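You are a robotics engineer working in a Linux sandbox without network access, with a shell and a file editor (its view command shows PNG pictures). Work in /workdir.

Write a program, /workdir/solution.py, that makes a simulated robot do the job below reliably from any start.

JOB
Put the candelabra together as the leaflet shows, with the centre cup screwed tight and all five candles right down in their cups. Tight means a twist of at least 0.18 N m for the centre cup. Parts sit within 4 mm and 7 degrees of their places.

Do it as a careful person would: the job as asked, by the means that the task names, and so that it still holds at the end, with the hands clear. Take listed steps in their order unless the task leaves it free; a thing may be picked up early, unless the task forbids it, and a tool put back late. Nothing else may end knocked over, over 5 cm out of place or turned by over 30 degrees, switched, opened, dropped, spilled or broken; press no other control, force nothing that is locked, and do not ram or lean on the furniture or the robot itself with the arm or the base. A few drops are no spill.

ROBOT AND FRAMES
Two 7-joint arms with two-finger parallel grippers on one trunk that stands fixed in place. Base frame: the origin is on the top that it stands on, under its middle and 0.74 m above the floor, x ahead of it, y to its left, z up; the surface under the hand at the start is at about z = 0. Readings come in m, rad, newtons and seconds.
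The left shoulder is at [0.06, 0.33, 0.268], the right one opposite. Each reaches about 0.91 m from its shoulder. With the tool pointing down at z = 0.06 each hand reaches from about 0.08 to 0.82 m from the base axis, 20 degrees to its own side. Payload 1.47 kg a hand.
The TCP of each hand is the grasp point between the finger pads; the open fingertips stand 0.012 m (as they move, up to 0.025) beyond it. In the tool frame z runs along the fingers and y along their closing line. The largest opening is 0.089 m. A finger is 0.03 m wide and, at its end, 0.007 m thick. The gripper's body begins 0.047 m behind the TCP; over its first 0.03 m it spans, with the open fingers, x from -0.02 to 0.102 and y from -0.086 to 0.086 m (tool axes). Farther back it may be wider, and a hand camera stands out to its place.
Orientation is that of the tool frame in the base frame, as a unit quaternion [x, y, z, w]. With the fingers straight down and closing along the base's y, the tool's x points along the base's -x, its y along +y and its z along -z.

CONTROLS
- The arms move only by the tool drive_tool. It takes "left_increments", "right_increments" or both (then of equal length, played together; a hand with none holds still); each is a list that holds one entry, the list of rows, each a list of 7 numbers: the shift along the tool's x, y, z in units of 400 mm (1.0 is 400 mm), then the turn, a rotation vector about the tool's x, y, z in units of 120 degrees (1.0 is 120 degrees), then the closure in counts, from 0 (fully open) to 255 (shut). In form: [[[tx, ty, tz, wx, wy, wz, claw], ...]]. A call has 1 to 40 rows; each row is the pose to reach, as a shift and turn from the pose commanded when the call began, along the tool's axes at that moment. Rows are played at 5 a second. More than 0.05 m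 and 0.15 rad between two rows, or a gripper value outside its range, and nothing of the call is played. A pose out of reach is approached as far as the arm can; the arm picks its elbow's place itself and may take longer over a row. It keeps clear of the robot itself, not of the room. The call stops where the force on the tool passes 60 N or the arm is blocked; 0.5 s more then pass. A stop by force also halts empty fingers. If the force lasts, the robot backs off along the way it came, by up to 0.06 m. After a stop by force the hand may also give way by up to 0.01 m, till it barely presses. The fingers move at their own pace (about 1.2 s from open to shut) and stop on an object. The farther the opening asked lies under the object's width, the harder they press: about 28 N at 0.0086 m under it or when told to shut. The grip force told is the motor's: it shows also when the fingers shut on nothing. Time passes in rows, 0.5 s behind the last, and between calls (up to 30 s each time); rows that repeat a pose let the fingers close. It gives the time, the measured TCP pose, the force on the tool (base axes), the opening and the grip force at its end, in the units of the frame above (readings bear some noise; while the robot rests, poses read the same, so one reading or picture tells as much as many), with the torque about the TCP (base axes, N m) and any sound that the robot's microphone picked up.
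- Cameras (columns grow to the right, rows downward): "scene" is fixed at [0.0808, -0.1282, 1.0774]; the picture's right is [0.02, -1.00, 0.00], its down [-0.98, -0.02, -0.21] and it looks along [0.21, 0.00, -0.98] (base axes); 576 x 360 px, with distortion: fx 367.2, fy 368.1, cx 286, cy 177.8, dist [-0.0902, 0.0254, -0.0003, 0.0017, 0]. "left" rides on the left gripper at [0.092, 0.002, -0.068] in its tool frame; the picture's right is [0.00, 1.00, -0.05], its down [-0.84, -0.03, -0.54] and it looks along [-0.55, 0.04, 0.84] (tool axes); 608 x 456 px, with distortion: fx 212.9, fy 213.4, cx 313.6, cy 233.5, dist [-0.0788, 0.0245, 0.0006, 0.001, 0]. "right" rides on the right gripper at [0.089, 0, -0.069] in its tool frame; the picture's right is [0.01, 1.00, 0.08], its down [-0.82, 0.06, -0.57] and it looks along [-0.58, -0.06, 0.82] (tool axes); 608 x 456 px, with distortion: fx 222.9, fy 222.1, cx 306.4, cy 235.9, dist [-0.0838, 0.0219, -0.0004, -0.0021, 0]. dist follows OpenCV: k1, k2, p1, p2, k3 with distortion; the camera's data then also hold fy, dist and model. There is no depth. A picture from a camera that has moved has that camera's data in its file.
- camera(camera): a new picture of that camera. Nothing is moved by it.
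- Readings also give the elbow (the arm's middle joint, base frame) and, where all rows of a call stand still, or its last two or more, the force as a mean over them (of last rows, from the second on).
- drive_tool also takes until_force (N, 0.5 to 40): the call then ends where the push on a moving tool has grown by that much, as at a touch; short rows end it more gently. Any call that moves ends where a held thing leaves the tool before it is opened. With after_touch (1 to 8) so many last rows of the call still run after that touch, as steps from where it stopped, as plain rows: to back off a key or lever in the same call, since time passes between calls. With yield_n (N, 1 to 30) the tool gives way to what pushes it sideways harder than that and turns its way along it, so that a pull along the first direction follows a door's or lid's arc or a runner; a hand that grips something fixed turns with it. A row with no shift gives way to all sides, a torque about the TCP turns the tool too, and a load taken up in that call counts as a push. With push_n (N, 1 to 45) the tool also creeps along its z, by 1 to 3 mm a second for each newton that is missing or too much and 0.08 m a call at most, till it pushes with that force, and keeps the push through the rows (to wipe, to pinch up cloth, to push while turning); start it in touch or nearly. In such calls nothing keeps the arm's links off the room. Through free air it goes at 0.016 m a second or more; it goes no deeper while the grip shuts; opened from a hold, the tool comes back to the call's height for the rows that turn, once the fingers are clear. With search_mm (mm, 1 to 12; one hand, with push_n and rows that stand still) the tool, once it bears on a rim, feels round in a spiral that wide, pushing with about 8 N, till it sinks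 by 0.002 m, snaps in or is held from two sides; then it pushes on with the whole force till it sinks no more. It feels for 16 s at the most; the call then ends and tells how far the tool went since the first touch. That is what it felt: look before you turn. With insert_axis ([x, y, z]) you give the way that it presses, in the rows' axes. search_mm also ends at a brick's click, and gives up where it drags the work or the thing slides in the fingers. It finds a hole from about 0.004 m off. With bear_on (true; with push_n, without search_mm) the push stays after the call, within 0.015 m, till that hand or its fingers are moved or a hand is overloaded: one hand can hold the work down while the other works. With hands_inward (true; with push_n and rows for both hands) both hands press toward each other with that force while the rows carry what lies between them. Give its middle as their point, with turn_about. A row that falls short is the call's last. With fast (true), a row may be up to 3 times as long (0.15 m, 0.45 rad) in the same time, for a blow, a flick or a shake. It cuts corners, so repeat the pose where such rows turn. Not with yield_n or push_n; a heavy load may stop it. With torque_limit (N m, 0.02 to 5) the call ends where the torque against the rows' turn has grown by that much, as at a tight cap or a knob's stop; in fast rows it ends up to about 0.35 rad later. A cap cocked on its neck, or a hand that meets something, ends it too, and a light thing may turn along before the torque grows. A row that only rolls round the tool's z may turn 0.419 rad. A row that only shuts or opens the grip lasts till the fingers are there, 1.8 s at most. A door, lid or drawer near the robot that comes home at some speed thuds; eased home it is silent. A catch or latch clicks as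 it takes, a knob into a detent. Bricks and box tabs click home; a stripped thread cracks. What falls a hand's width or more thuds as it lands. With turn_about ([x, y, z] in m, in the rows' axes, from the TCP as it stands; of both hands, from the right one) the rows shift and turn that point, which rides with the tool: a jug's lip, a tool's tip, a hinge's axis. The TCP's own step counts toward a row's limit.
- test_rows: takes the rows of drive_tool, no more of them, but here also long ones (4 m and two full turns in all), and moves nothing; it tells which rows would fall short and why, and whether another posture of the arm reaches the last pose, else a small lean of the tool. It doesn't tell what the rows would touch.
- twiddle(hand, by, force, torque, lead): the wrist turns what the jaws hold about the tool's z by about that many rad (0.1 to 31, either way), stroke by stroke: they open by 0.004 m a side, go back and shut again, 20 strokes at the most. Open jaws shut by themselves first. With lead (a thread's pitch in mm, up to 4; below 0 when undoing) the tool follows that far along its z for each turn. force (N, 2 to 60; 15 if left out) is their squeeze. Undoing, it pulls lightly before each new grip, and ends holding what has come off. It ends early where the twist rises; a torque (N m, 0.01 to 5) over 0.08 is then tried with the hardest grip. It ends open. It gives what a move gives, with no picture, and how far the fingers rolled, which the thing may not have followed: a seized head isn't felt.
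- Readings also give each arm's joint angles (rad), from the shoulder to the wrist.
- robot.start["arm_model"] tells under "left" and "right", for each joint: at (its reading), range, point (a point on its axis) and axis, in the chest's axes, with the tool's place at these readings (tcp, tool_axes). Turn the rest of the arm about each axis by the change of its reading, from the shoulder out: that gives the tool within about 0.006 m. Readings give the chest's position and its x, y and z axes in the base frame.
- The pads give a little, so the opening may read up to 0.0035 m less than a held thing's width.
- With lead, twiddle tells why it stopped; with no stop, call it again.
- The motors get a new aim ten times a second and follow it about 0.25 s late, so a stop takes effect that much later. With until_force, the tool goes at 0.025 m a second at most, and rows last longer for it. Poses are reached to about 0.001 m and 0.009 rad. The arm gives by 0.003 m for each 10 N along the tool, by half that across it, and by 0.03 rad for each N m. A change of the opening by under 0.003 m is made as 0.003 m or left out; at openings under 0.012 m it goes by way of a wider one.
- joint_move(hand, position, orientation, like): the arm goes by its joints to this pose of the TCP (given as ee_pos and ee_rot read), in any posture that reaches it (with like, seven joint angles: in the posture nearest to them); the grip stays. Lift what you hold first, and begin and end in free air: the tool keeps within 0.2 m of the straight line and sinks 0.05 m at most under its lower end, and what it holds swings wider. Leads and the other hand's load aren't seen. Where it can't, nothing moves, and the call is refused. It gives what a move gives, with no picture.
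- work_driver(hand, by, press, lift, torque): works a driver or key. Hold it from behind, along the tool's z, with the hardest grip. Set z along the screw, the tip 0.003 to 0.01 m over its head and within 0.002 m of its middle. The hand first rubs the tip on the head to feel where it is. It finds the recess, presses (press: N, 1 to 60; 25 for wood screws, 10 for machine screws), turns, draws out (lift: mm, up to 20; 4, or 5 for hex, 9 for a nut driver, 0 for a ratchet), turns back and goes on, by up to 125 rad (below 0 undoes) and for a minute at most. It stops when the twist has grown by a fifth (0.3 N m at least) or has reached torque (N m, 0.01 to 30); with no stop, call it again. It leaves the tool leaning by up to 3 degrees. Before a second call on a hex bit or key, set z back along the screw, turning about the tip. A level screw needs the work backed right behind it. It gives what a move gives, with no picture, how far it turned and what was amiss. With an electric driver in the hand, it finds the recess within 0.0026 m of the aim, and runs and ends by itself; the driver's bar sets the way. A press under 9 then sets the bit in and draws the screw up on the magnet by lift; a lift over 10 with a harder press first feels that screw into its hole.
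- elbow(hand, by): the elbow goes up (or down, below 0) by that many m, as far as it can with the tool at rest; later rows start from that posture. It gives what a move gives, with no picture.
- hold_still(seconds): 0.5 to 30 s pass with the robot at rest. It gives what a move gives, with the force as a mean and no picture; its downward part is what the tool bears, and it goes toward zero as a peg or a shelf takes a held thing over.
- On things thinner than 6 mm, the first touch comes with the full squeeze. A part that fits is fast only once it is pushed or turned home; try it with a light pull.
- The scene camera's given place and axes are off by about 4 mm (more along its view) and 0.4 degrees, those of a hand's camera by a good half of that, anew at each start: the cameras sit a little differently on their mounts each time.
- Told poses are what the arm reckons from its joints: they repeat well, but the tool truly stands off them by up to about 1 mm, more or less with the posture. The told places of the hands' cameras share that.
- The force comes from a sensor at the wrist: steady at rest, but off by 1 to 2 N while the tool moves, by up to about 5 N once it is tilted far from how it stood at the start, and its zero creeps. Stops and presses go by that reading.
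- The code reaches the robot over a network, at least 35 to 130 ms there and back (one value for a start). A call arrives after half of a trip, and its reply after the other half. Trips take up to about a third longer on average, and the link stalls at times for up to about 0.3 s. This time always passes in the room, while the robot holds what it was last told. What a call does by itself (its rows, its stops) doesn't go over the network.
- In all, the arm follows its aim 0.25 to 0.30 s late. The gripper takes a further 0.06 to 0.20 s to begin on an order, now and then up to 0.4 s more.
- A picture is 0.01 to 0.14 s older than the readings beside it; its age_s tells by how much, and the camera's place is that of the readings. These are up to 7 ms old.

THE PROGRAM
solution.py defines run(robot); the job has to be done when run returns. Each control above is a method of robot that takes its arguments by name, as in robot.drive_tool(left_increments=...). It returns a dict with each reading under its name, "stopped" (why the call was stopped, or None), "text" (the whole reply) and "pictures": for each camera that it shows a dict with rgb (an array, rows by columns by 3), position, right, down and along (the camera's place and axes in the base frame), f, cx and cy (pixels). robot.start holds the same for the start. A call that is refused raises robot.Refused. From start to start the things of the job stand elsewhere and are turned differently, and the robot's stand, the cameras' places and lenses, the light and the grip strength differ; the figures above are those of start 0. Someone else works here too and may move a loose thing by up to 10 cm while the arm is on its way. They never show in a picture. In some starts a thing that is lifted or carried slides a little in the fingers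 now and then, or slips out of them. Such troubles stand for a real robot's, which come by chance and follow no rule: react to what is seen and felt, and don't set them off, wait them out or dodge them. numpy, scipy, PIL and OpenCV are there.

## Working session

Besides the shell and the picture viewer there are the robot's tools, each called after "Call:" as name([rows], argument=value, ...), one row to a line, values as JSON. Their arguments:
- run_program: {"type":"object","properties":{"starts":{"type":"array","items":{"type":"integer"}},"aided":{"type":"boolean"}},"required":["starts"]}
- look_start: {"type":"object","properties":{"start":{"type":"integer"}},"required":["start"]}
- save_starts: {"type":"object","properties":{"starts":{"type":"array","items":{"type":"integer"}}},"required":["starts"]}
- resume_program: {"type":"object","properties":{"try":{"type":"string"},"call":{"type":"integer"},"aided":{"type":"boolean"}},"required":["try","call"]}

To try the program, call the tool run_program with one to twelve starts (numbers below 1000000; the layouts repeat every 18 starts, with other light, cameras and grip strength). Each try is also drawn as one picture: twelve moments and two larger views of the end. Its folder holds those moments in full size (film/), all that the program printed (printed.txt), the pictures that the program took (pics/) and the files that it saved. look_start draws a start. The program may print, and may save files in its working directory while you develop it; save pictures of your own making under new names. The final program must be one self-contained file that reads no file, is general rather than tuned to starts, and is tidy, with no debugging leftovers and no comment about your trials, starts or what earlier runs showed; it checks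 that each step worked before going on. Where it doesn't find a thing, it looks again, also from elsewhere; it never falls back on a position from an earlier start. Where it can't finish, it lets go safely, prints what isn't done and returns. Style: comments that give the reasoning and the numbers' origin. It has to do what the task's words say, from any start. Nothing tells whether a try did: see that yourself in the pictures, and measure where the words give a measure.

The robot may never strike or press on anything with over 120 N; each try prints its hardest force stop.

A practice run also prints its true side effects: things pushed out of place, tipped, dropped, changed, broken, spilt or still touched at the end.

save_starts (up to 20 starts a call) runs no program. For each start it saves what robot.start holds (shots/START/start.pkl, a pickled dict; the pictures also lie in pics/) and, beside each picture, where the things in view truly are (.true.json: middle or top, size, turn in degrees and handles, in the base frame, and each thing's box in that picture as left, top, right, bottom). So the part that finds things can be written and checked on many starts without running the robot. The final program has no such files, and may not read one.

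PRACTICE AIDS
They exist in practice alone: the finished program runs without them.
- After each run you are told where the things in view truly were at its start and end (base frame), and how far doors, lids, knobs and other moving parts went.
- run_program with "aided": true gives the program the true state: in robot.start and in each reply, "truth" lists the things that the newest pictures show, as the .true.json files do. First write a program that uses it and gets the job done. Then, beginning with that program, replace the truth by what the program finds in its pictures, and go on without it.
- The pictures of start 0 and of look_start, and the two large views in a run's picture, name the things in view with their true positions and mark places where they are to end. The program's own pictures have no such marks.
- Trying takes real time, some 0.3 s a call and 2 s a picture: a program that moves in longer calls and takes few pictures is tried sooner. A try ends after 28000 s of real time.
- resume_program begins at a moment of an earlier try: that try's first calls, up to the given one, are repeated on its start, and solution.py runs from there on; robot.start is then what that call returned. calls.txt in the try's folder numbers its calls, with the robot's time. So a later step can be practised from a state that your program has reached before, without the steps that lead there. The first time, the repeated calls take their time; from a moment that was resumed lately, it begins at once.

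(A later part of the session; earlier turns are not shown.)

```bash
python3 - <<'E'
s=open('/workdir/src/p3_room.py').read()
s=s.replace('''def pinch(gap''','''class Hopeless(Exception):
    """Trying again is of no use."""


def pinch(gap''')
s=s.replace("return max(norm(place(error)), 0.1 * norm(rotvec(error)))","return np.maximum(norm(place(error)), 0.1 * norm(rotvec(error)))")
open('/workdir/src/p3_room.py','w').write(s)
s=open('/workdir/src/p2_edges.py').read()
s=s.replace("        self.focus, self.scope = np.zeros(3), np.inf\n","        self.focus, self.scope = np.zeros(3), np.inf\n        self.load = None  # the thing that the hand held when it took the picture\n")
s=s.replace("for thing in {*group, *others}:","for thing in {*group, *others, self.load} - {None}:")
open('/workdir/src/p2_edges.py','w').write(s)
s=open('/workdir/dev/log.py').read()
s=s.replace("_run = run\n",'''_NAMES = {'bead': 'spacer bead', 'candle': 'red candle', 'foot': 'candelabra foot'}
def _err(t):
    for e in _LOG['views'][::-1][:12]:
        c = [x for x in e['truth'] or [] if x['name'] == _NAMES.get(t.shape.name, t.shape.name)]
        if c:
            x = min(c, key=lambda x: norm(t.middle - x['centre']))
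            if norm(t.middle - x['centre']) > 0.03 and len(c) < KIT.get(t.shape, 1): continue
            s = 'err %s' % ((t.middle - x['centre']) * 1000).round(1)
            if t.shape in (LONG, SHORT, FOOT): s += ' yaw %.1f' % (wrap(heading(t.pose[:3, 0]) - x['yaw'] * DEG, np.pi / 2) / DEG)
            return s + ' tilt %.1f/%d' % (np.arccos(min(1, t.pose[2, 2])) / DEG, x['tilt'])
    return 'at %s tilt %.1f yaw %.1f' % ((t.middle * 1000).round(1), np.arccos(min(1, t.pose[2, 2])) / DEG, heading(t.pose[:3, 0]) / DEG)
def _wrap(owner, name, after, before=None):
    f = owner[name] if isinstance(owner, dict) else getattr(owner, name)
    def g(*a, **k):
        b = before(*a, **k) if before else None
        t = _time.process_time(); r = f(*a, **k)
        s = after(r, b, *a, **k)
        if s: print('*', name, s, '(%.1fs)' % (_time.process_time() - t))
        return r
    g.__code__ = g.__code__.replace(co_name='_g')
    owner.__setitem__(name, g) if isinstance(owner, dict) else setattr(owner, name, g)
import sys as _sys
_wrap(globals(), 'track', lambda r, b, g, *a, **k: None if _sys._getframe(2).f_code.co_name == 'identify' else '%s %.2f %s' % (g[0].shape.name, r, _err(g[0])))
_wrap(globals(), 'candidates', lambda r, b, s, *a: '%s %s' % (s.name, [round(float(x[0]), 2) for x in r[:KIT.get(s, 1) + 3]]))
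_wrap(Job, 'identify', lambda r, b, j, t: '%s %.2f %s' % (t.shape.name, r, _err(t)))
_wrap(Job, 'find', lambda r, b, *a: '; '.join(t.shape.name + ' ' + _err(t) for t in r))
_wrap(Job, 'calibrate', lambda r, b, j, arm, *a, **k: '%s mount %s %s level %.1f foot %s' % (arm.name, place(arm.mount.error) * 1000, rotvec(arm.mount.error) / DEG, j.table.level * 1000, _err(j.foot)))
_wrap(Job, 'rehearse', lambda r, b, j: str([round(float(x[0]), 2) for x in r]))
_wrap(Job, 'plan', lambda r, b, j, seat, *a: '#%s %s %s slant %.0f from %s to %s final %s' % ([s.part for s in j.seats].index(seat.part), seat.part.shape.name, r[0].name, r[1] / DEG, place(r[2]), place(r[3]), r[4]))
_wrap(Job, 'gauge', lambda r, b, j, seat, views: '%s rise %s agree %.2f %s' % (seat.part.shape.name, r and round(r * 1000, 1), agreement([seat.part], views, others=j.things)[0], _err(seat.part)))
_wrap(Job, 'sight_held', lambda r, b, j, arm, v: '%s agree %.2f moved %s %s %s' % (arm.held.shape.name, agreement([arm.held], [v])[0], ((carry(arm.grip, arm.held.shape.middle) - carry(b, arm.held.shape.middle)) * 1000).round(1), (rotvec(arm.grip @ inv(b)) / DEG).round(1), _err(arm.held)), lambda j, arm, v: arm.grip.copy())
_wrap(Job, 'lower', lambda r, b, j, arm, seat, home: '%s %s calls %d off(tool) %s' % (seat.part.shape.name, r, _LOG['calls'] - b, (place(inv(home) @ arm.pose) * 1000).round(1)), lambda *a: _LOG['calls'])
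_run = run
''')
open('/workdir/dev/log.py','w').write(s)
E
cat > dev/build.sh <<'E'
#!/bin/bash
cd /workdir; cat src/p[1-9]*.py dev/log.py > solution.py; python3 -c "
import solution"
E
chmod +x dev/build.sh; dev/build.sh
```

```text
(no output)
```

Call:
run_program(starts=[4], aided=true)

```text
start 4: the program ran to its end; ended at 559 s after 274 calls; force stops 0; side effects: none; picture: runs/015_start4/film.png
truly, at the start (base frame, m): long branch middle [0.546, 0.1, 0.02], turned 59.0 degrees; spacer bead middle [0.562, -0.118, 0.01], turned 119.0 degrees; short branch middle [0.322, -0.117, 0.02], turned -133.0 degrees; drip pan middle [0.519, 0.22, 0.005], turned 72.0 degrees; drip pan middle [0.279, 0.221, 0.005], turned -86.0 degrees; drip pan middle [0.667, 0.272, 0.005], turned -52.0 degrees; drip pan middle [0.548, 0.396, 0.005], turned -3.0 degrees; red candle middle [0.227, 0.103, 0.053], turned 32.0 degrees; red candle middle [0.181, 0.065, 0.053], turned -21.0 degrees; red candle middle [0.135, 0.027, 0.053], turned 121.0 degrees; red candle middle [0.242, 0.038, 0.053], turned -19.0 degrees; red candle middle [0.196, 0.0, 0.053], turned 37.0 degrees; centre cup middle [0.29, 0.125, 0.022], turned -122.0 degrees; candelabra foot middle [0.437, 0.132, 0.08], turned -97.0 degrees; candle holder block middle [0.2, 0.042, 0.011], turned -141.0 degrees; wax taper tin middle [0.326, -0.322, 0.065], turned -156.0 degrees
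truly, at the end (base frame, m): long branch middle [0.322, 0.125, 0.125], turned 110.0 degrees; spacer bead middle [0.323, 0.126, 0.131], turned 30.0 degrees; short branch middle [0.328, 0.131, 0.162], turned -162.0 degrees; drip pan middle [0.519, 0.22, 0.005], turned 72.0 degrees; drip pan middle [0.279, 0.221, 0.005], turned -86.0 degrees; drip pan middle [0.667, 0.272, 0.005], turned -52.0 degrees; drip pan middle [0.548, 0.396, 0.005], turned -3.0 degrees; red candle middle [0.218, 0.098, 0.053], turned 31.0 degrees; red candle middle [0.172, 0.059, 0.053], turned -21.0 degrees; red candle middle [0.125, 0.021, 0.053], turned 121.0 degrees; red candle middle [0.234, 0.032, 0.053], turned -21.0 degrees; red candle middle [0.187, -0.007, 0.053], turned 38.0 degrees; centre cup middle [0.23, 0.147, 0.022], turned -138.0 degrees; wax taper tin middle [0.326, -0.322, 0.065], turned -156.0 degrees; silver polish tin middle [0.184, -0.47, 0.05], turned -101.0 degrees; candelabra foot middle [0.315, 0.12, 0.091], turned -71.0 degrees
                                                                                                                                                                                                                                                                                                                                                                                                                                                                                                                                                                                                                                                                                                                                                                                                                                                                                                                                                                                                                                                                                                                                                                                                                                                                                                                                                                                                      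                                                                                                                                                                                                                                                                                                                                                                                                                                                                                                                                                                                                                                                                                                                                                                                                                                                                                                                                                                                                                                                                                                                                                                  
cpu 101 calls 273 views 86
```

```bash
cd /workdir && grep -E '^\*|TROUBLE|Not done' runs/015_start4/printed.txt | cut -c1-700
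```

```text
  TROUBLE no free way for the left hand
  TROUBLE the left arm did not get there: it found no way there; nothing moved
* candidates foot [0.54, 0.18, 0.1, 0.08] (0.6s)
* find foot err [ 0.  -1.5 -4. ] yaw 7.0 tilt 0.0/0 (1.5s)
* calibrate left mount [0.39 2.97 1.03] [0.22 0.15 0.14] level -0.6 foot err [-0.1 -0.   0.4] yaw 1.4 tilt 0.0/0 (2.5s)
* calibrate right mount [-1.09  1.48 -2.62] [ 0.48 -0.09 -0.05] level -0.6 foot err [0.4 0.3 0.4] yaw 3.0 tilt 0.0/0 (2.7s)
* candidates long branch [0.52, 0.14, 0.12, 0.1] (5.4s)
* candidates short branch [0.49, 0.13] (2.7s)
* candidates drip pan [0.8, 0.8, 0.79, 0.74, 0.63, 0.62, 0.61] (0.7s)
* candidates bead [0.78, 0.47] (0.8s)
* candidates candle [0.62, 0.6, 0.56, 0.54, 0.52, 0.34, 0.27, 0.27] (1.5s)
* candidates centre cup [0.54, 0.31, 0.21, 0.16] (4.6s)
* identify centre cup 0.70 err [-0.4 -0.1  0.9] tilt 0.0/0 (4.5s)
* find long branch err [ 0.5 -0.9  0.9] yaw -0.1 tilt 0.0/0; short branch err [-1.2  0.4  0.9] yaw -0.3 tilt 0.0/0; drip pan err [-1.3  1.3 -0.1] tilt 0.0/0; drip pan err [ 0.   0.3 -0.1] tilt 0.0/0; drip pan err [-1.  -1.  -0.1] tilt 0.0/0; drip pan err [ 1.2  1.  -0.1] tilt 0.0/0; bead err [-0.7 -0.4  0.9] tilt 0.0/0; candle err [-2.5 -1.5 -3.1] tilt 0.0/0; candle err [-2.  -0.5 -3.1] tilt 0.0/0; candle err [-1.5  0.5 -3.1] tilt 0.0/0; candle err [ 0.  -0.5 -3.1] tilt 0.0/0; candle err [-2.  -1.5 -3.1] tilt 0.0/0; centre cup err [-0.4 -0.1  0.9] tilt 0.0/0 (21.3s)
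* rehearse [0.24, nan, 0.11, nan, nan, nan, nan, nan, nan, nan, nan, nan, nan] (8.2s)
* rehearse [0.24, nan, 0.11, nan, nan, nan, nan, nan, nan, nan, nan, nan, nan] (7.9s)
* plan #0 long branch left slant 0 from [ 0.55  0.1  -0.  ] to [0.44 0.13 0.09] final True (0.1s)
* track long branch 0.70 err [-0.5 -0.   0.9] yaw 0.2 tilt 0.0/0 (0.2s)
* sight_held long branch agree 0.56 moved [-1.3 -0.2  0. ] [ 0.2  0.2 -0. ] err [0.  0.7 0.9] yaw -0.1 tilt 0.4/0 (0.3s)
* track foot 0.66 err [-0.1  0.1  0.4] yaw 3.0 tilt 0.0/0 (0.1s)
* lower long branch True calls 2 off(tool) [-1.2 -3.5  0.6] (0.0s)
* track foot 0.68 err [-0.1  0.7  0.4] yaw 1.0 tilt 0.0/0 (0.1s)
* gauge long branch rise 0.0 agree 0.55 err [-0.1  0.7  0.9] yaw -0.1 tilt 0.0/0 (0.3s)
* plan #1 bead left slant 0 from [ 0.56 -0.12 -0.  ] to [0.44 0.13 0.11] final True (0.2s)
* track bead 0.80 err [-1.7 -0.1  0.9] tilt 0.0/0 (0.1s)
  TROUBLE the left hand was held up
* candidates bead [0.75, 0.37] (0.7s)
* find bead err [-1.6  0.   0.9] tilt 0.0/0 (1.0s)
* plan #1 bead left slant 0 from [ 0.56 -0.11 -0.  ] to [0.44 0.13 0.11] final True (0.2s)
* track bead 0.73 err [-1.   1.3  0.9] tilt 0.0/0 (0.1s)
* sight_held bead agree 0.72 moved [-2.1  0.5  0. ] [ 0.  -0.4  0. ] err [-0.7  1.6  0. ] tilt 0.1/0 (0.1s)
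* track foot 0.61 err [ 0.1 -0.1  0.4] yaw 0.8 tilt 0.0/0 (0.7s)
* lower bead True calls 2 off(tool) [-0.9  0.2 -1. ] (0.0s)
* track foot 0.58 err [-0.2 -0.   0.4] yaw 0.7 tilt 0.0/0 (0.4s)
* gauge bead rise 0.6 agree 0.76 err [-0.2 -0.   0.9] tilt 0.0/0 (0.5s)
* plan #2 short branch left slant 0 from [ 0.32 -0.12 -0.  ] to [0.44 0.13 0.13] final True (0.1s)
* track short branch 0.64 err [-0.9 -0.6  0.9] yaw 0.3 tilt 0.0/0 (0.2s)
* sight_held short branch agree 0.56 moved [-0.3 -0.1 -1.3] [-0.1  0.5  0.1] err [-0.7 -0.1  1.7] yaw -0.0 tilt 0.6/0 (0.4s)
* track foot 0.56 err [ 0.1 -0.1  0.4] yaw 0.8 tilt 0.0/0 (0.7s)
* lower short branch True calls 2 off(tool) [ 2.4 -2.  -0.7] (0.0s)
* track foot 0.61 err [-0.3 -0.5  0.4] yaw 0.7 tilt 0.0/0 (0.3s)
* gauge short branch rise 0.8 agree 0.59 err [-0.3 -0.5  0.9] yaw -0.1 tilt 0.0/0 (0.4s)
* plan #3 centre cup left slant 0 from [ 0.29  0.12 -0.  ] to [0.44 0.13 0.15] final True (0.2s)
* track centre cup 0.00 err [ -8.7 -17.3   0.9] tilt 0.0/0 (0.0s)
  TROUBLE the centre cup is not where it was
  TROUBLE the left hand was held up
* candidates centre cup [0.17, 0.16, 0.15, 0.15] (1.3s)
* identify centre cup 0.00 err [ -93.8 -420.4   -5.6] tilt 90.0/0 (0.3s)
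* identify centre cup 0.00 err [ 163.1 -594.8   -5.6] tilt 90.0/0 (0.2s)
* identify centre cup 0.00 err [   7.6 -716.4   -5.6] tilt 90.0/0 (0.2s)
* candidates centre cup [0.23, 0.17, 0.17, 0.15] (8.0s)
* identify centre cup 0.00 err [-110.8 -429.    -5.6] tilt 90.0/0 (0.3s)
* identify centre cup 0.00 err [ -36.  -589.5    0.9] tilt 0.0/0 (0.3s)
* identify centre cup 0.00 err [-110.4  233.    -5.6] tilt 90.0/0 (0.2s)
* candidates centre cup [0.17, 0.14, 0.14, 0.13] (6.7s)
* identify centre cup 0.13 err [382.6 -96.9  -5.6] tilt 90.0/0 (4.5s)
Not done: the centre cup is nowhere to be seen
```

View /workdir/runs/015_start4/film.png

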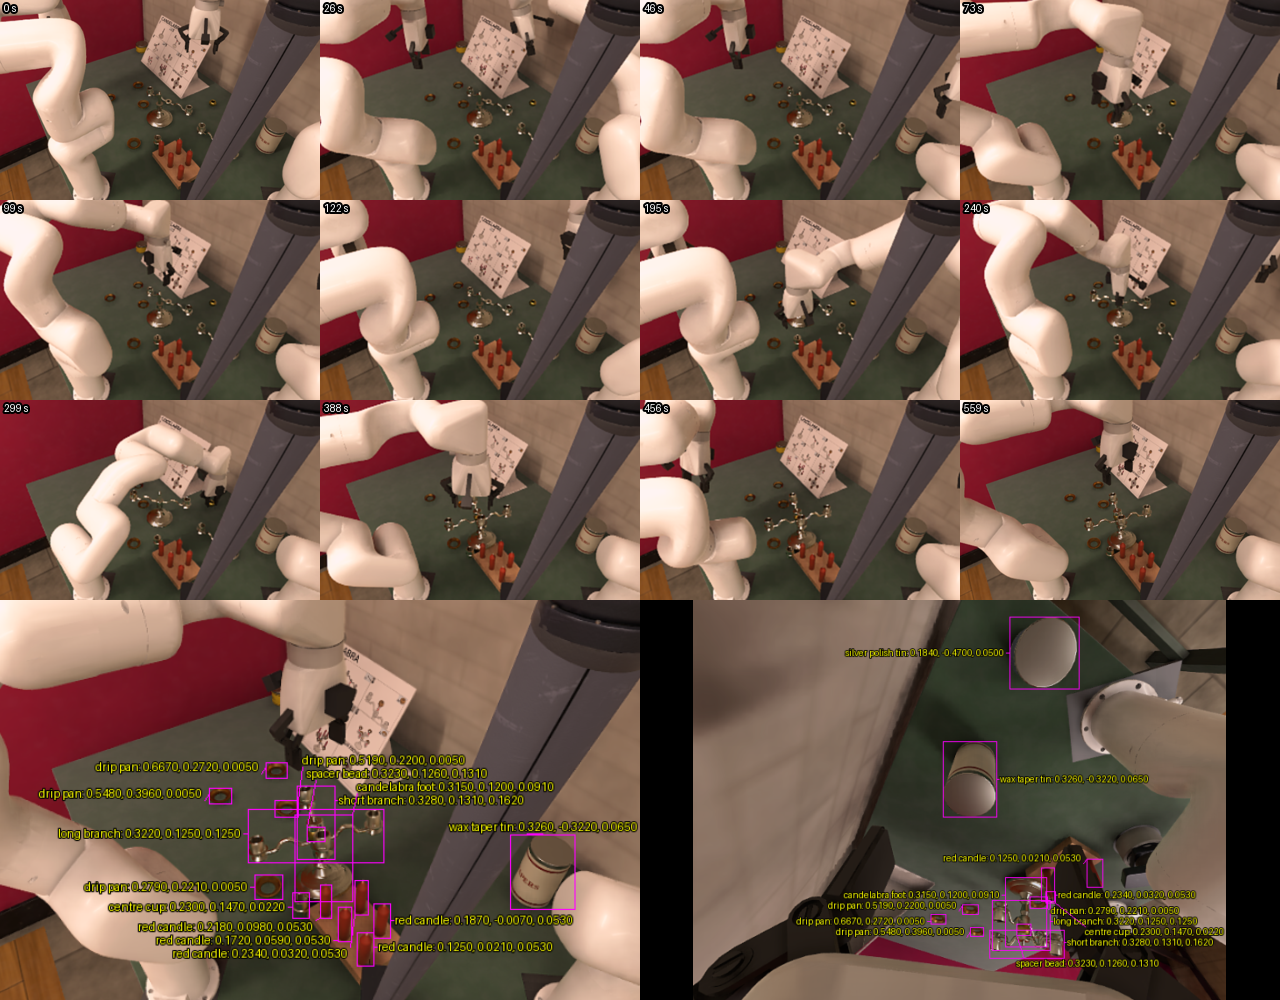

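```bash
cd /workdir && wc -l src/*.py dev/*.py && cat src/p1_shapes.py src/p2_edges.py
```

```text
  213 src/p1_shapes.py
  236 src/p2_edges.py
  347 src/p3_room.py
  130 src/p4_find.py
  523 src/p5_job.py
   95 dev/base0.py
   11 dev/cal1.py
   49 dev/cal2.py
   52 dev/lib.py
   84 dev/log.py
   29 dev/util.py
 1769 total
"""Assemble the candelabra with two arms and their hand cameras."""
import contextlib
import copy
import itertools
from functools import cached_property

import cv2
import numpy as np
from scipy import ndimage
from scipy.spatial import ConvexHull, cKDTree
from scipy.spatial.transform import Rotation

MM = 0.001
DEG = np.pi / 180
X, Y, Z = np.eye(3)
inv = np.linalg.inv


# ---------------------------------------------------------------------------
# Poses: 4 x 4 matrices, or stacks of them
# ---------------------------------------------------------------------------

def norm(v):
    return np.linalg.norm(v, axis=-1)


def unit(v):
    return v / (norm(v)[..., None] + 1e-12)


def wrap(angle, period=2 * np.pi):
    return (angle + period / 2) % period - period / 2


def heading(v):
    return np.arctan2(v[..., 1], v[..., 0])


def shift(v):
    v = np.asarray(v, float)
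    pose = np.tile(np.eye(4), v.shape[:-1] + (1, 1))
    pose[..., :3, 3] = v
    return pose


def turn(axis, angle=1.0):
    vector = np.asarray(angle, float)[..., None] * axis
    pose = shift(0 * vector)
    pose[..., :3, :3] = Rotation.from_rotvec(vector.reshape(-1, 3)).as_matrix().reshape(vector.shape + (3,))
    return pose


def place(pose):
    return pose[..., :3, 3]


def rotvec(pose):
    return Rotation.from_matrix(pose[..., :3, :3]).as_rotvec()


def carry(pose, points):
    """Points given in the frame of a pose, seen from outside."""
    return points @ np.swapaxes(pose[..., :3, :3], -1, -2) + (place(pose)[:, None] if pose.ndim == 3 else place(pose))


def about(point, motion):
    """The motion with its turn made about this point."""
    return shift(point) @ motion @ shift(-point)


def lattice(*axes):
    return np.stack(np.meshgrid(*axes, indexing="ij"), -1).reshape(-1, len(axes))


def span(reach, step):
    """Steps to both sides of zero."""
    count = round(reach / step)
    return np.arange(-count, count + 1) * step


# ---------------------------------------------------------------------------
# Shapes of the parts, in mm. A body is a pair: its edge elements (point,
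# tangent, the normals of the two faces that meet there) and a test for inside.
# ---------------------------------------------------------------------------

PITCH = 1.5  # mm between edge elements, some 3 px at working distance
FACETS = 48  # such a polygon lies within 0.2 % of its circle


def stations(a, b):
    count = max(1, round(norm(b - a) / PITCH))
    return a + (b - a) * (np.arange(count)[:, None] + 0.5) / count


def elements(*columns):
    return np.stack(np.broadcast_arrays(*columns), -2).reshape(-1, 4, 3)


def spun(vectors, axis, count, phase=0.0):
    """Copies of the vectors, evenly spread round the axis."""
    return carry(turn(axis, (np.arange(count) + phase) * 2 * np.pi / count), np.atleast_2d(vectors))


def sleeve(points, tangent, normal, axis):
    """Lengthwise elements of a round face; the two that the view grazes form its outline."""
    return elements(spun(points, axis, FACETS), spun(tangent, axis, FACETS),
                    spun(normal, axis, FACETS, -0.5), spun(normal, axis, FACETS, 0.5))


def turned(profile, x=0.0):
    """A body of revolution about the upright through x. Its (radius, height) corners run up the outside."""
    corners = np.array([(r, 0, z) for r, z in profile], float)
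    following = np.roll(corners, -1, 0)
    normals = np.cross(Y, unit(following - corners))
    edges = []
    for a, b, before, after in zip(corners, following, np.roll(normals, 1, 0), normals):
        if a[0] > 0:
            edges.append(elements(*(spun(v, Z, round(2 * np.pi * a[0] / PITCH)) for v in (a, Y, before, after))))
        if a[0] + b[0] > 0 and abs(b[2] - a[2]) > PITCH:
            edges.append(sleeve(stations(a, b), unit(b - a), after, Z))
    edges = np.concatenate(edges)
    edges[:, 0, 0] += x
    section = np.zeros((2000, 3000), np.uint8)  # at 0.1 mm
    cv2.fillPoly(section, [np.round(np.array(profile) * 10).astype(np.int32)], 1)
    return edges, lambda px, py, pz: section[(pz * 10).astype(int), (np.hypot(px - x, py) * 10).astype(int)] > 0


def tube(path, radius):
    """A round rod along (x, z) corners."""
    corners = np.array([(x, 0, z) for x, z in path], float)
    edges, core = [], []
    for a, b in zip(corners, corners[1:]):
        core.append(stations(a, b))
        edges.append(sleeve(core[-1] - a + radius * Y, unit(b - a), Y, unit(b - a)))
        edges[-1][:, 0] += a
    core = cKDTree(np.concatenate(core)[:, ::2])
    return np.concatenate(edges), lambda px, py, pz: (
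        np.hypot(core.query(np.stack(np.broadcast_arrays(px, pz), -1))[0], py) < radius)


def square(side, bottom, top, hole=False):
    """A square post, or a square hole, round the z axis."""
    edges, sign = [], -1 if hole else 1
    for out, along in ((X, Y), (Y, -X), (-X, -Y), (-Y, X)):
        a, b = (out - along) * side / 2, (out + along) * side / 2
        edges += [elements(stations(a + top * Z, b + top * Z), along, Z, sign * out),
                  elements(stations(a + bottom * Z, b + bottom * Z), along, sign * Z, sign * out),
                  elements(stations(b + bottom * Z, b + top * Z), Z, sign * out, sign * along)]
    return np.concatenate(edges), lambda px, py, pz: (
        (np.maximum(abs(px), abs(py)) < side / 2) & (pz > bottom) & (pz < top))


class Shape:
    """A part's form in metres, with its origin in the middle of its underside and z up."""

    def __init__(self, name, colour, bodies, hole=None):
        self.name, self.colour = name, colour
        edges = np.concatenate([body[0] for body in bodies + [hole] if body])
        low, high = np.floor(edges[:, 0].min(0)), np.ceil(edges[:, 0].max(0))
        cells = np.ix_(*(np.arange(a, b) + 0.5 for a, b in zip(low, high)))
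        solid = np.any([inside(*cells) for _, inside in bodies], axis=0)
        self.solid = np.pad(solid & ~hole[1](*cells) if hole else solid, 1)
        self.low, self.high = low * MM, high * MM
        self.middle, self.radius = (self.low + self.high) / 2, norm(self.high - self.low) / 2
        self.points, self.tangents, self.normals = edges[:, 0] * MM, edges[:, 1], edges[:, 2:]
        self.crease = (edges[:, 2] * edges[:, 3]).sum(1) < np.cos(35 * DEG)
        skin = np.argwhere(self.solid & ~ndimage.binary_erosion(self.solid))
        self.cloud = (skin[np.unique(skin // 5, axis=0, return_index=True)[1]] - 0.5) * MM + self.low

    def blocks(self, points, eye):
        """Which sight lines from the points to the eye pass through the part (all in its own frame)."""
        enter, leave = cross_box(points, eye, self.low, self.high)
        hit = enter < leave
        steps = enter[hit, None] + (leave - enter)[hit, None] * np.linspace(0, 1, round(self.high[2] / (1.5 * MM)) + 20)
        probes = points[hit, None] + steps[..., None] * (eye - points[hit])[:, None]
        cells = ((probes - self.low) / MM + 1).astype(int)
        hit[hit] = self.solid[cells[..., 0], cells[..., 1], cells[..., 2]].any(1)
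        return hit


def cross_box(points, eye, low, high):
    """Shares of the way from each point to the eye at which it enters and leaves a box."""
    a, b = (low - points) / (eye - points + 1e-12), (high - points) / (eye - points + 1e-12)
    return np.minimum(a, b).max(-1).clip(0, None), np.maximum(a, b).min(-1).clip(None, 1)


# The profiles were traced from close side views of the parts, rectified to scale.
SOCKET = [(0, 0), (14, 0), (16, 2.4), (9, 7), (9, 11), (19, 15.8), (19, 17.8), (14.1, 17.8), (14.1, 42), (12.1, 42),
          (10.8, 40.4), (10.8, 22), (0, 22)]


def branch(name, arm):
    """A hub with a square hole and a candle socket on each side, arm mm from its middle."""
    bend = [(15, 8), (0.28 * arm, 8), (0.43 * arm, 23), (0.51 * arm, 25), (0.59 * arm, 23), (0.74 * arm, 8), (arm - 9, 8)]
    bodies = [turned([(0, 0), (15, 0), (16, 1), (16, 15), (15, 16), (0, 16)])]
    for side in (-1, 1):
        bodies += [turned(SOCKET, side * arm), tube([(side * x, z) for x, z in bend], 4.5)]
    return Shape(name, "silver", bodies, square(12.6, 0, 16, hole=True))


LONG, SHORT = branch("long branch", 115), branch("short branch", 85)
FOOT = Shape("foot", "silver", [
    turned([(0, 0), (60, 0), (60, 5), (47, 14), (19, 27), (11, 40), (16, 46), (10, 56), (12, 72), (9, 86), (16, 90),
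            (16, 95), (0, 95)]),
    square(12, 95, 148.5), turned([(0, 148), (4, 148), (4, 161), (0, 161)])])
BEAD = Shape("bead", "gold", [turned([
    (9.6, 0), (13, 0), (16.3, 3), (17.9, 7), (18.5, 11), (17.9, 15), (16.3, 19), (13, 22), (9.6, 22), (8.7, 21),
    (8.7, 1)])])
CUP = Shape("centre cup", "silver", [turned([
    (4, 0), (12, 0), (12, 14), (17, 18), (17, 23), (14, 26), (14, 46), (12, 46), (10.8, 44.4), (10.8, 26), (0, 26),
    (0, 16), (4, 16)])])
PAN = Shape("drip pan", "gold", [turned([(14.8, 0), (23, 0), (28, 4.5), (28, 10.7), (24.8, 10.7), (22, 3.7), (14.8, 3.7)])])
CANDLE = Shape("candle", "red", [turned([(0, 0), (10.5, 0), (10.5, 88), (3, 100), (0, 100)])])


# ---------------------------------------------------------------------------
# The hand, as boxes in the tool frame
# ---------------------------------------------------------------------------

WIDEST = 0.0888


def fingertip(opening):
    """How far the fingertips stand beyond the TCP: they swing on 55 mm links."""
    return np.sqrt(0.055 ** 2 - (opening / 2 - 0.009) ** 2) - 0.0297


def hand_boxes(opening):
    """Low and high corners; the first six boxes are the fingers."""
    half, tip = opening / 2, fingertip(opening)
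    finger = np.array([[(-0.016, half, tip - 0.036), (0.016, half + 0.012, tip)],
                       [(-0.016, half - 0.003, tip - 0.05), (0.016, half + 0.024, tip - 0.036)],
                       [(-0.016, half - 0.003, -0.09), (0.016, half + 0.04, tip - 0.05)]])
    body = [[(-0.029, -0.052, -0.15), (0.029, 0.052, -0.047)],
            [(-0.04, -0.045, -0.29), (0.04, 0.045, -0.14)],  # wrist
            [(0.07, -0.016, -0.1), (0.112, 0.016, -0.06)],  # camera
            [(0.03, -0.006, -0.13), (0.08, 0.006, -0.085)],  # its bracket
            [(-0.055, -0.016, -0.12), (-0.03, 0.016, -0.084)]]  # the box on the hand's back
    return np.concatenate([finger, np.sort(finger * (1, -1, 1), axis=1), body])


# ---------------------------------------------------------------------------
# Pictures, and fitting the shapes to their edges. Polished metal takes any
# colour from its surroundings, so places are measured by edges alone.
# ---------------------------------------------------------------------------

class Thing:
    def __init__(self, shape, pose):
        self.shape, self.pose = shape, pose

    @property
    def middle(self):
        return carry(self.pose, self.shape.middle)

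    @property
    def cloud(self):
        return carry(self.pose, self.shape.cloud)


class Mount:
    """How a camera truly sits against its told pose."""

    def __init__(self):
        self.error = np.eye(4)


def sample(image, pixels):
    count = pixels.size // 2
    sheet = np.resize(pixels.astype(np.float32), (count // 512 + 1, 512, 2))  # OpenCV takes at most 32767 rows
    values = cv2.remap(image, sheet, None, cv2.INTER_LINEAR).reshape(sheet.size // 2, -1)
    return values[:count].reshape(pixels.shape[:-1] + image.shape[2:])


class View:
    def __init__(self, picture, mount, tool=None, opening=WIDEST):
        self.rgb = np.ascontiguousarray(picture["rgb"], np.uint8)
        self.mount, self.tool, self.opening = mount, tool, opening
        self.told = shift(picture["position"])
        axes = np.transpose([picture["right"], picture["down"], picture["along"]])
        self.told[:3, :3] = Rotation.from_matrix(axes).as_matrix()
        self.focal = np.array([picture["f"], picture.get("fy", picture["f"])])
        self.centre = np.array([picture["cx"], picture["cy"]])
        self.dist = np.array(picture.get("dist", np.zeros(5)), float)
        self.size = np.array(self.rgb.shape[1::-1])
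        self.focus, self.scope = np.zeros(3), np.inf
        self.load = None  # the thing that the hand held when it took the picture

    def near(self, point, reach):
        """The same picture, in which only the edges near a point count."""
        view = copy.copy(self)
        view.focus, view.scope = point, reach
        return view

    @property
    def pose(self):
        return self.told @ self.mount.error

    @property
    def eye(self):
        return place(self.pose)

    def project(self, points):
        return self.pixels(carry(inv(self.pose), points))

    def pixels(self, local):
        x, y = np.moveaxis(local[..., :2] / local[..., 2:].clip(1e-3, None), -1, 0)
        k1, k2, p1, p2, k3 = self.dist
        # Beyond the picture's corner the lens formula would fold back.
        rr = np.minimum(x * x + y * y, 1.5 * ((self.centre / self.focal) ** 2).sum())
        bulge = 1 + rr * (k1 + rr * (k2 + rr * k3)) + 2 * (p1 * y + p2 * x).clip(-0.1, 0.1)
        return np.stack([x * bulge + p2 * rr, y * bulge + p1 * rr], -1) * self.focal + self.centre

    def slopes(self, points):
        """Pixels that each point moves for a metre along x, y and z."""
        return (self.project(points[:, None] + 1e-5 * np.eye(3)) - self.project(points)[:, None]) / 1e-5

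    def frames(self, pixels, margin=4):
        return ((pixels > margin) & (pixels < self.size - 1 - margin)).all(-1)

    def shows(self, points):
        """Which points are in a hand's picture and not behind its fingers."""
        boxes, back = hand_boxes(self.opening)[:7, :, None], inv(self.tool)
        enter, leave = cross_box(carry(back, points), carry(back, self.eye), boxes[:, 0] - MM, boxes[:, 1] + MM)
        return self.frames(self.project(points)) & (enter >= leave).all(0)

    def outline(self, group, others=()):
        """Points and tangents of those edges of a group of things that this camera can see."""
        found = []
        for thing in group:
            shape = thing.shape
            sight = unit(carry(inv(thing.pose), self.eye) - shape.points)[:, None]
            facing = (shape.normals * sight).sum(-1)
            # Silver shows a line, too, where what it mirrors changes from the cloth to the room.
            rising = (2 * facing[..., None] * shape.normals - sight) @ thing.pose[2, :3] > -0.15
            tone = (facing > 0) * (1 + rising * (shape.colour == "silver"))
            shown = (tone[:, 0] != tone[:, 1]) | (shape.crease & (tone[:, 0] > 0))
            # Sight lines start a cell off the surface, else the part would hide its own edges.
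            proud = shape.points[shown] + 1.2 * MM * unit(shape.normals[shown].sum(1))
            found.append((carry(thing.pose, shape.points[shown]), shape.tangents[shown] @ thing.pose[:3, :3].T,
                          carry(thing.pose, proud)))
        points, tangents, proud = map(np.concatenate, zip(*found))
        seen = self.shows(points) & (norm(points - self.focus) < self.scope)
        for thing in {*group, *others, self.load} - {None}:
            back = inv(thing.pose)
            seen[seen] = ~thing.shape.blocks(carry(back, proud[seen]), carry(back, self.eye))
        return points[seen], tangents[seen]

    def across(self, points, tangents):
        """Unit normals of edges in the picture."""
        return unit((self.slopes(points) * tangents[..., None]).sum(1))[:, ::-1] * (1, -1)

    @cached_property
    def grain(self):
        """Per pixel the doubled angle of the edge there as a vector: of length 1 on a clear edge, 0 on cloth."""
        image = cv2.GaussianBlur(np.log(self.rgb.astype(np.float32) + 25), (0, 0), 0.7)
        gx, gy = (cv2.Sobel(image, -1, *order, scale=1 / 8) for order in ((1, 0), (0, 1)))
        power = (gx * gx + gy * gy).sum(2)
        noise = 8 * np.median(power) + 2e-4
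        return np.dstack([(gx * gx - gy * gy).sum(2), 2 * (gx * gy).sum(2)]) / (power + noise)[..., None]

    @cached_property
    def tints(self):
        """Per pixel the logs of red over green, of green over blue, and of green."""
        red, green, blue = np.moveaxis(np.log(cv2.GaussianBlur(self.rgb.astype(np.float32), (0, 0), 1.2) + 4), 2, 0)
        return np.dstack([red - green, green - blue, green])

    @cached_property
    def cloth(self):
        """Where the picture shows bare cloth: wide, smooth, and green against the rest of this picture."""
        redness, yellowness, brightness = np.moveaxis(self.tints, 2, 0)
        smooth = norm(cv2.GaussianBlur(self.grain, (0, 0), 1)) < 0.3
        greenest = np.percentile(redness[smooth], 10)
        sure = smooth & (redness < greenest + 0.05)
        # Sheen greys the cloth, hence the loose bound; a greenish wall is brighter or yellower.
        like = (smooth & (redness < greenest / 2 + 0.1) & (brightness < np.median(brightness[sure]) + 0.6)
                & (yellowness < np.median(yellowness[sure]) + 0.2))
        patches = ndimage.label(ndimage.binary_opening(like, np.ones((3, 3))))[0]
        return (np.bincount(patches.ravel())[patches] > like.size / 100) & (patches > 0)

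    def find_edges(self, pixels, normals, reach):
        """The likeliest edge within reach pixels along each normal, and its weight."""
        steps = span(reach + 1.5, 0.5)
        along = normals[:, None, ::-1] * (1, -1)
        image = cv2.GaussianBlur(self.rgb.astype(np.float32), (0, 0), 0.6)
        line = sum(sample(image, pixels[:, None] + steps[:, None] * normals[:, None] + side * along) for side in (-1, 0, 1)) / 3
        rise = norm(line[:, 2:] - line[:, :-2])
        before, here, after = rise[:, :-2], rise[:, 1:-1], rise[:, 2:]
        offsets = steps[2:-2] + 0.25 * (before - after) / np.minimum(before - 2 * here + after, -1e-6)
        contrast = here / (norm(line[:, 2:-2]) + 40)
        strength = (here >= before) * (here >= after) * contrast ** 2 / (contrast ** 2 + 0.05 ** 2)
        best = np.arange(len(pixels)), (strength * contrast ** 0.3 * np.exp(-(offsets / reach) ** 2)).argmax(1)
        return pixels + offsets[best].clip(-reach - 1, reach + 1)[:, None] * normals, strength[best]


def agreement(group, views, motions=np.eye(4)[None], others=(), blur=0.0, most=250):
    """For each motion of the group, how well its edges lie on like edges of the pictures: 0 by chance, 1 at best."""
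    total, count = np.zeros(len(motions)), np.zeros(len(motions))
    for view in views:
        points, tangents = view.outline(group, others)
        stride = len(points) // most + 1
        points, tangents = points[::stride], tangents[::stride]
        if len(points) < 10:
            continue
        moved = carry(motions, points)
        pixels = view.project(moved)
        tx, ty = np.moveaxis(unit(view.project(carry(motions, points + 1e-4 * tangents)) - pixels), -1, 0)
        grain = sample(cv2.GaussianBlur(view.grain, (0, 0), blur) if blur else view.grain, pixels)
        total += (grain[..., 0] * (ty * ty - tx * tx) - grain[..., 1] * 2 * tx * ty).sum(1)
        count += len(points)
    return total / np.maximum(count, 30)


def refine(group, views, slack, others=(), frame=None, mount=None, reaches=(4, 2.5, 1.5, 1.5)):
    """Move a group rigidly onto the pictures' edges by robust least squares.

    slack is how far it may be off: three shifts and three turns in the given frame (by default upright,
    at its middle). With a mount, that camera's error is solved for as well.
    """
    frame = shift(group[0].middle) if frame is None else frame
    slack = np.r_[slack, np.array([3 * MM] * 3 + [0.3 * DEG] * 3) * bool(mount)] + 1e-9
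    moved = np.zeros(12)
    for reach in reaches:
        rows, gaps, weights = [], [], []
        for view in views:
            points, tangents = view.outline(group, others)
            if len(points) == 0:
                continue
            pixels, normals = view.project(points), view.across(points, tangents)
            edges, weight = view.find_edges(pixels, normals, reach)
            pull = (view.slopes(points) * normals[:, None]).sum(-1)
            twists = [np.hstack([pull @ f[:3, :3], np.cross(points - place(f), pull) @ f[:3, :3]]) for f in (frame, view.pose)]
            rows.append(np.hstack([twists[0], -twists[1] * (view.mount is mount)]) * slack)
            gaps.append(((edges - pixels) * normals).sum(1))
            weights.append(weight)
        if not rows:
            return
        rows, gaps, weights = map(np.concatenate, (rows, gaps, weights))
        step = np.zeros(12)
        for scale in (0.8, 0.5, 0.35, 0.35):
            weighted = rows.T * weights / (1 + ((gaps - rows @ step) / (scale * reach)) ** 2)
            step = np.linalg.solve(weighted @ rows + np.eye(12), weighted @ gaps - moved)
        moved += step
        step = step * slack
        motion = frame @ shift(step[:3]) @ turn(step[3:6]) @ inv(frame)
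        frame = shift(carry(motion, place(frame)) - place(frame)) @ frame
        for thing in group:
            thing.pose = motion @ thing.pose
        if mount:
            mount.error = mount.error @ shift(step[6:9]) @ turn(step[9:])
```

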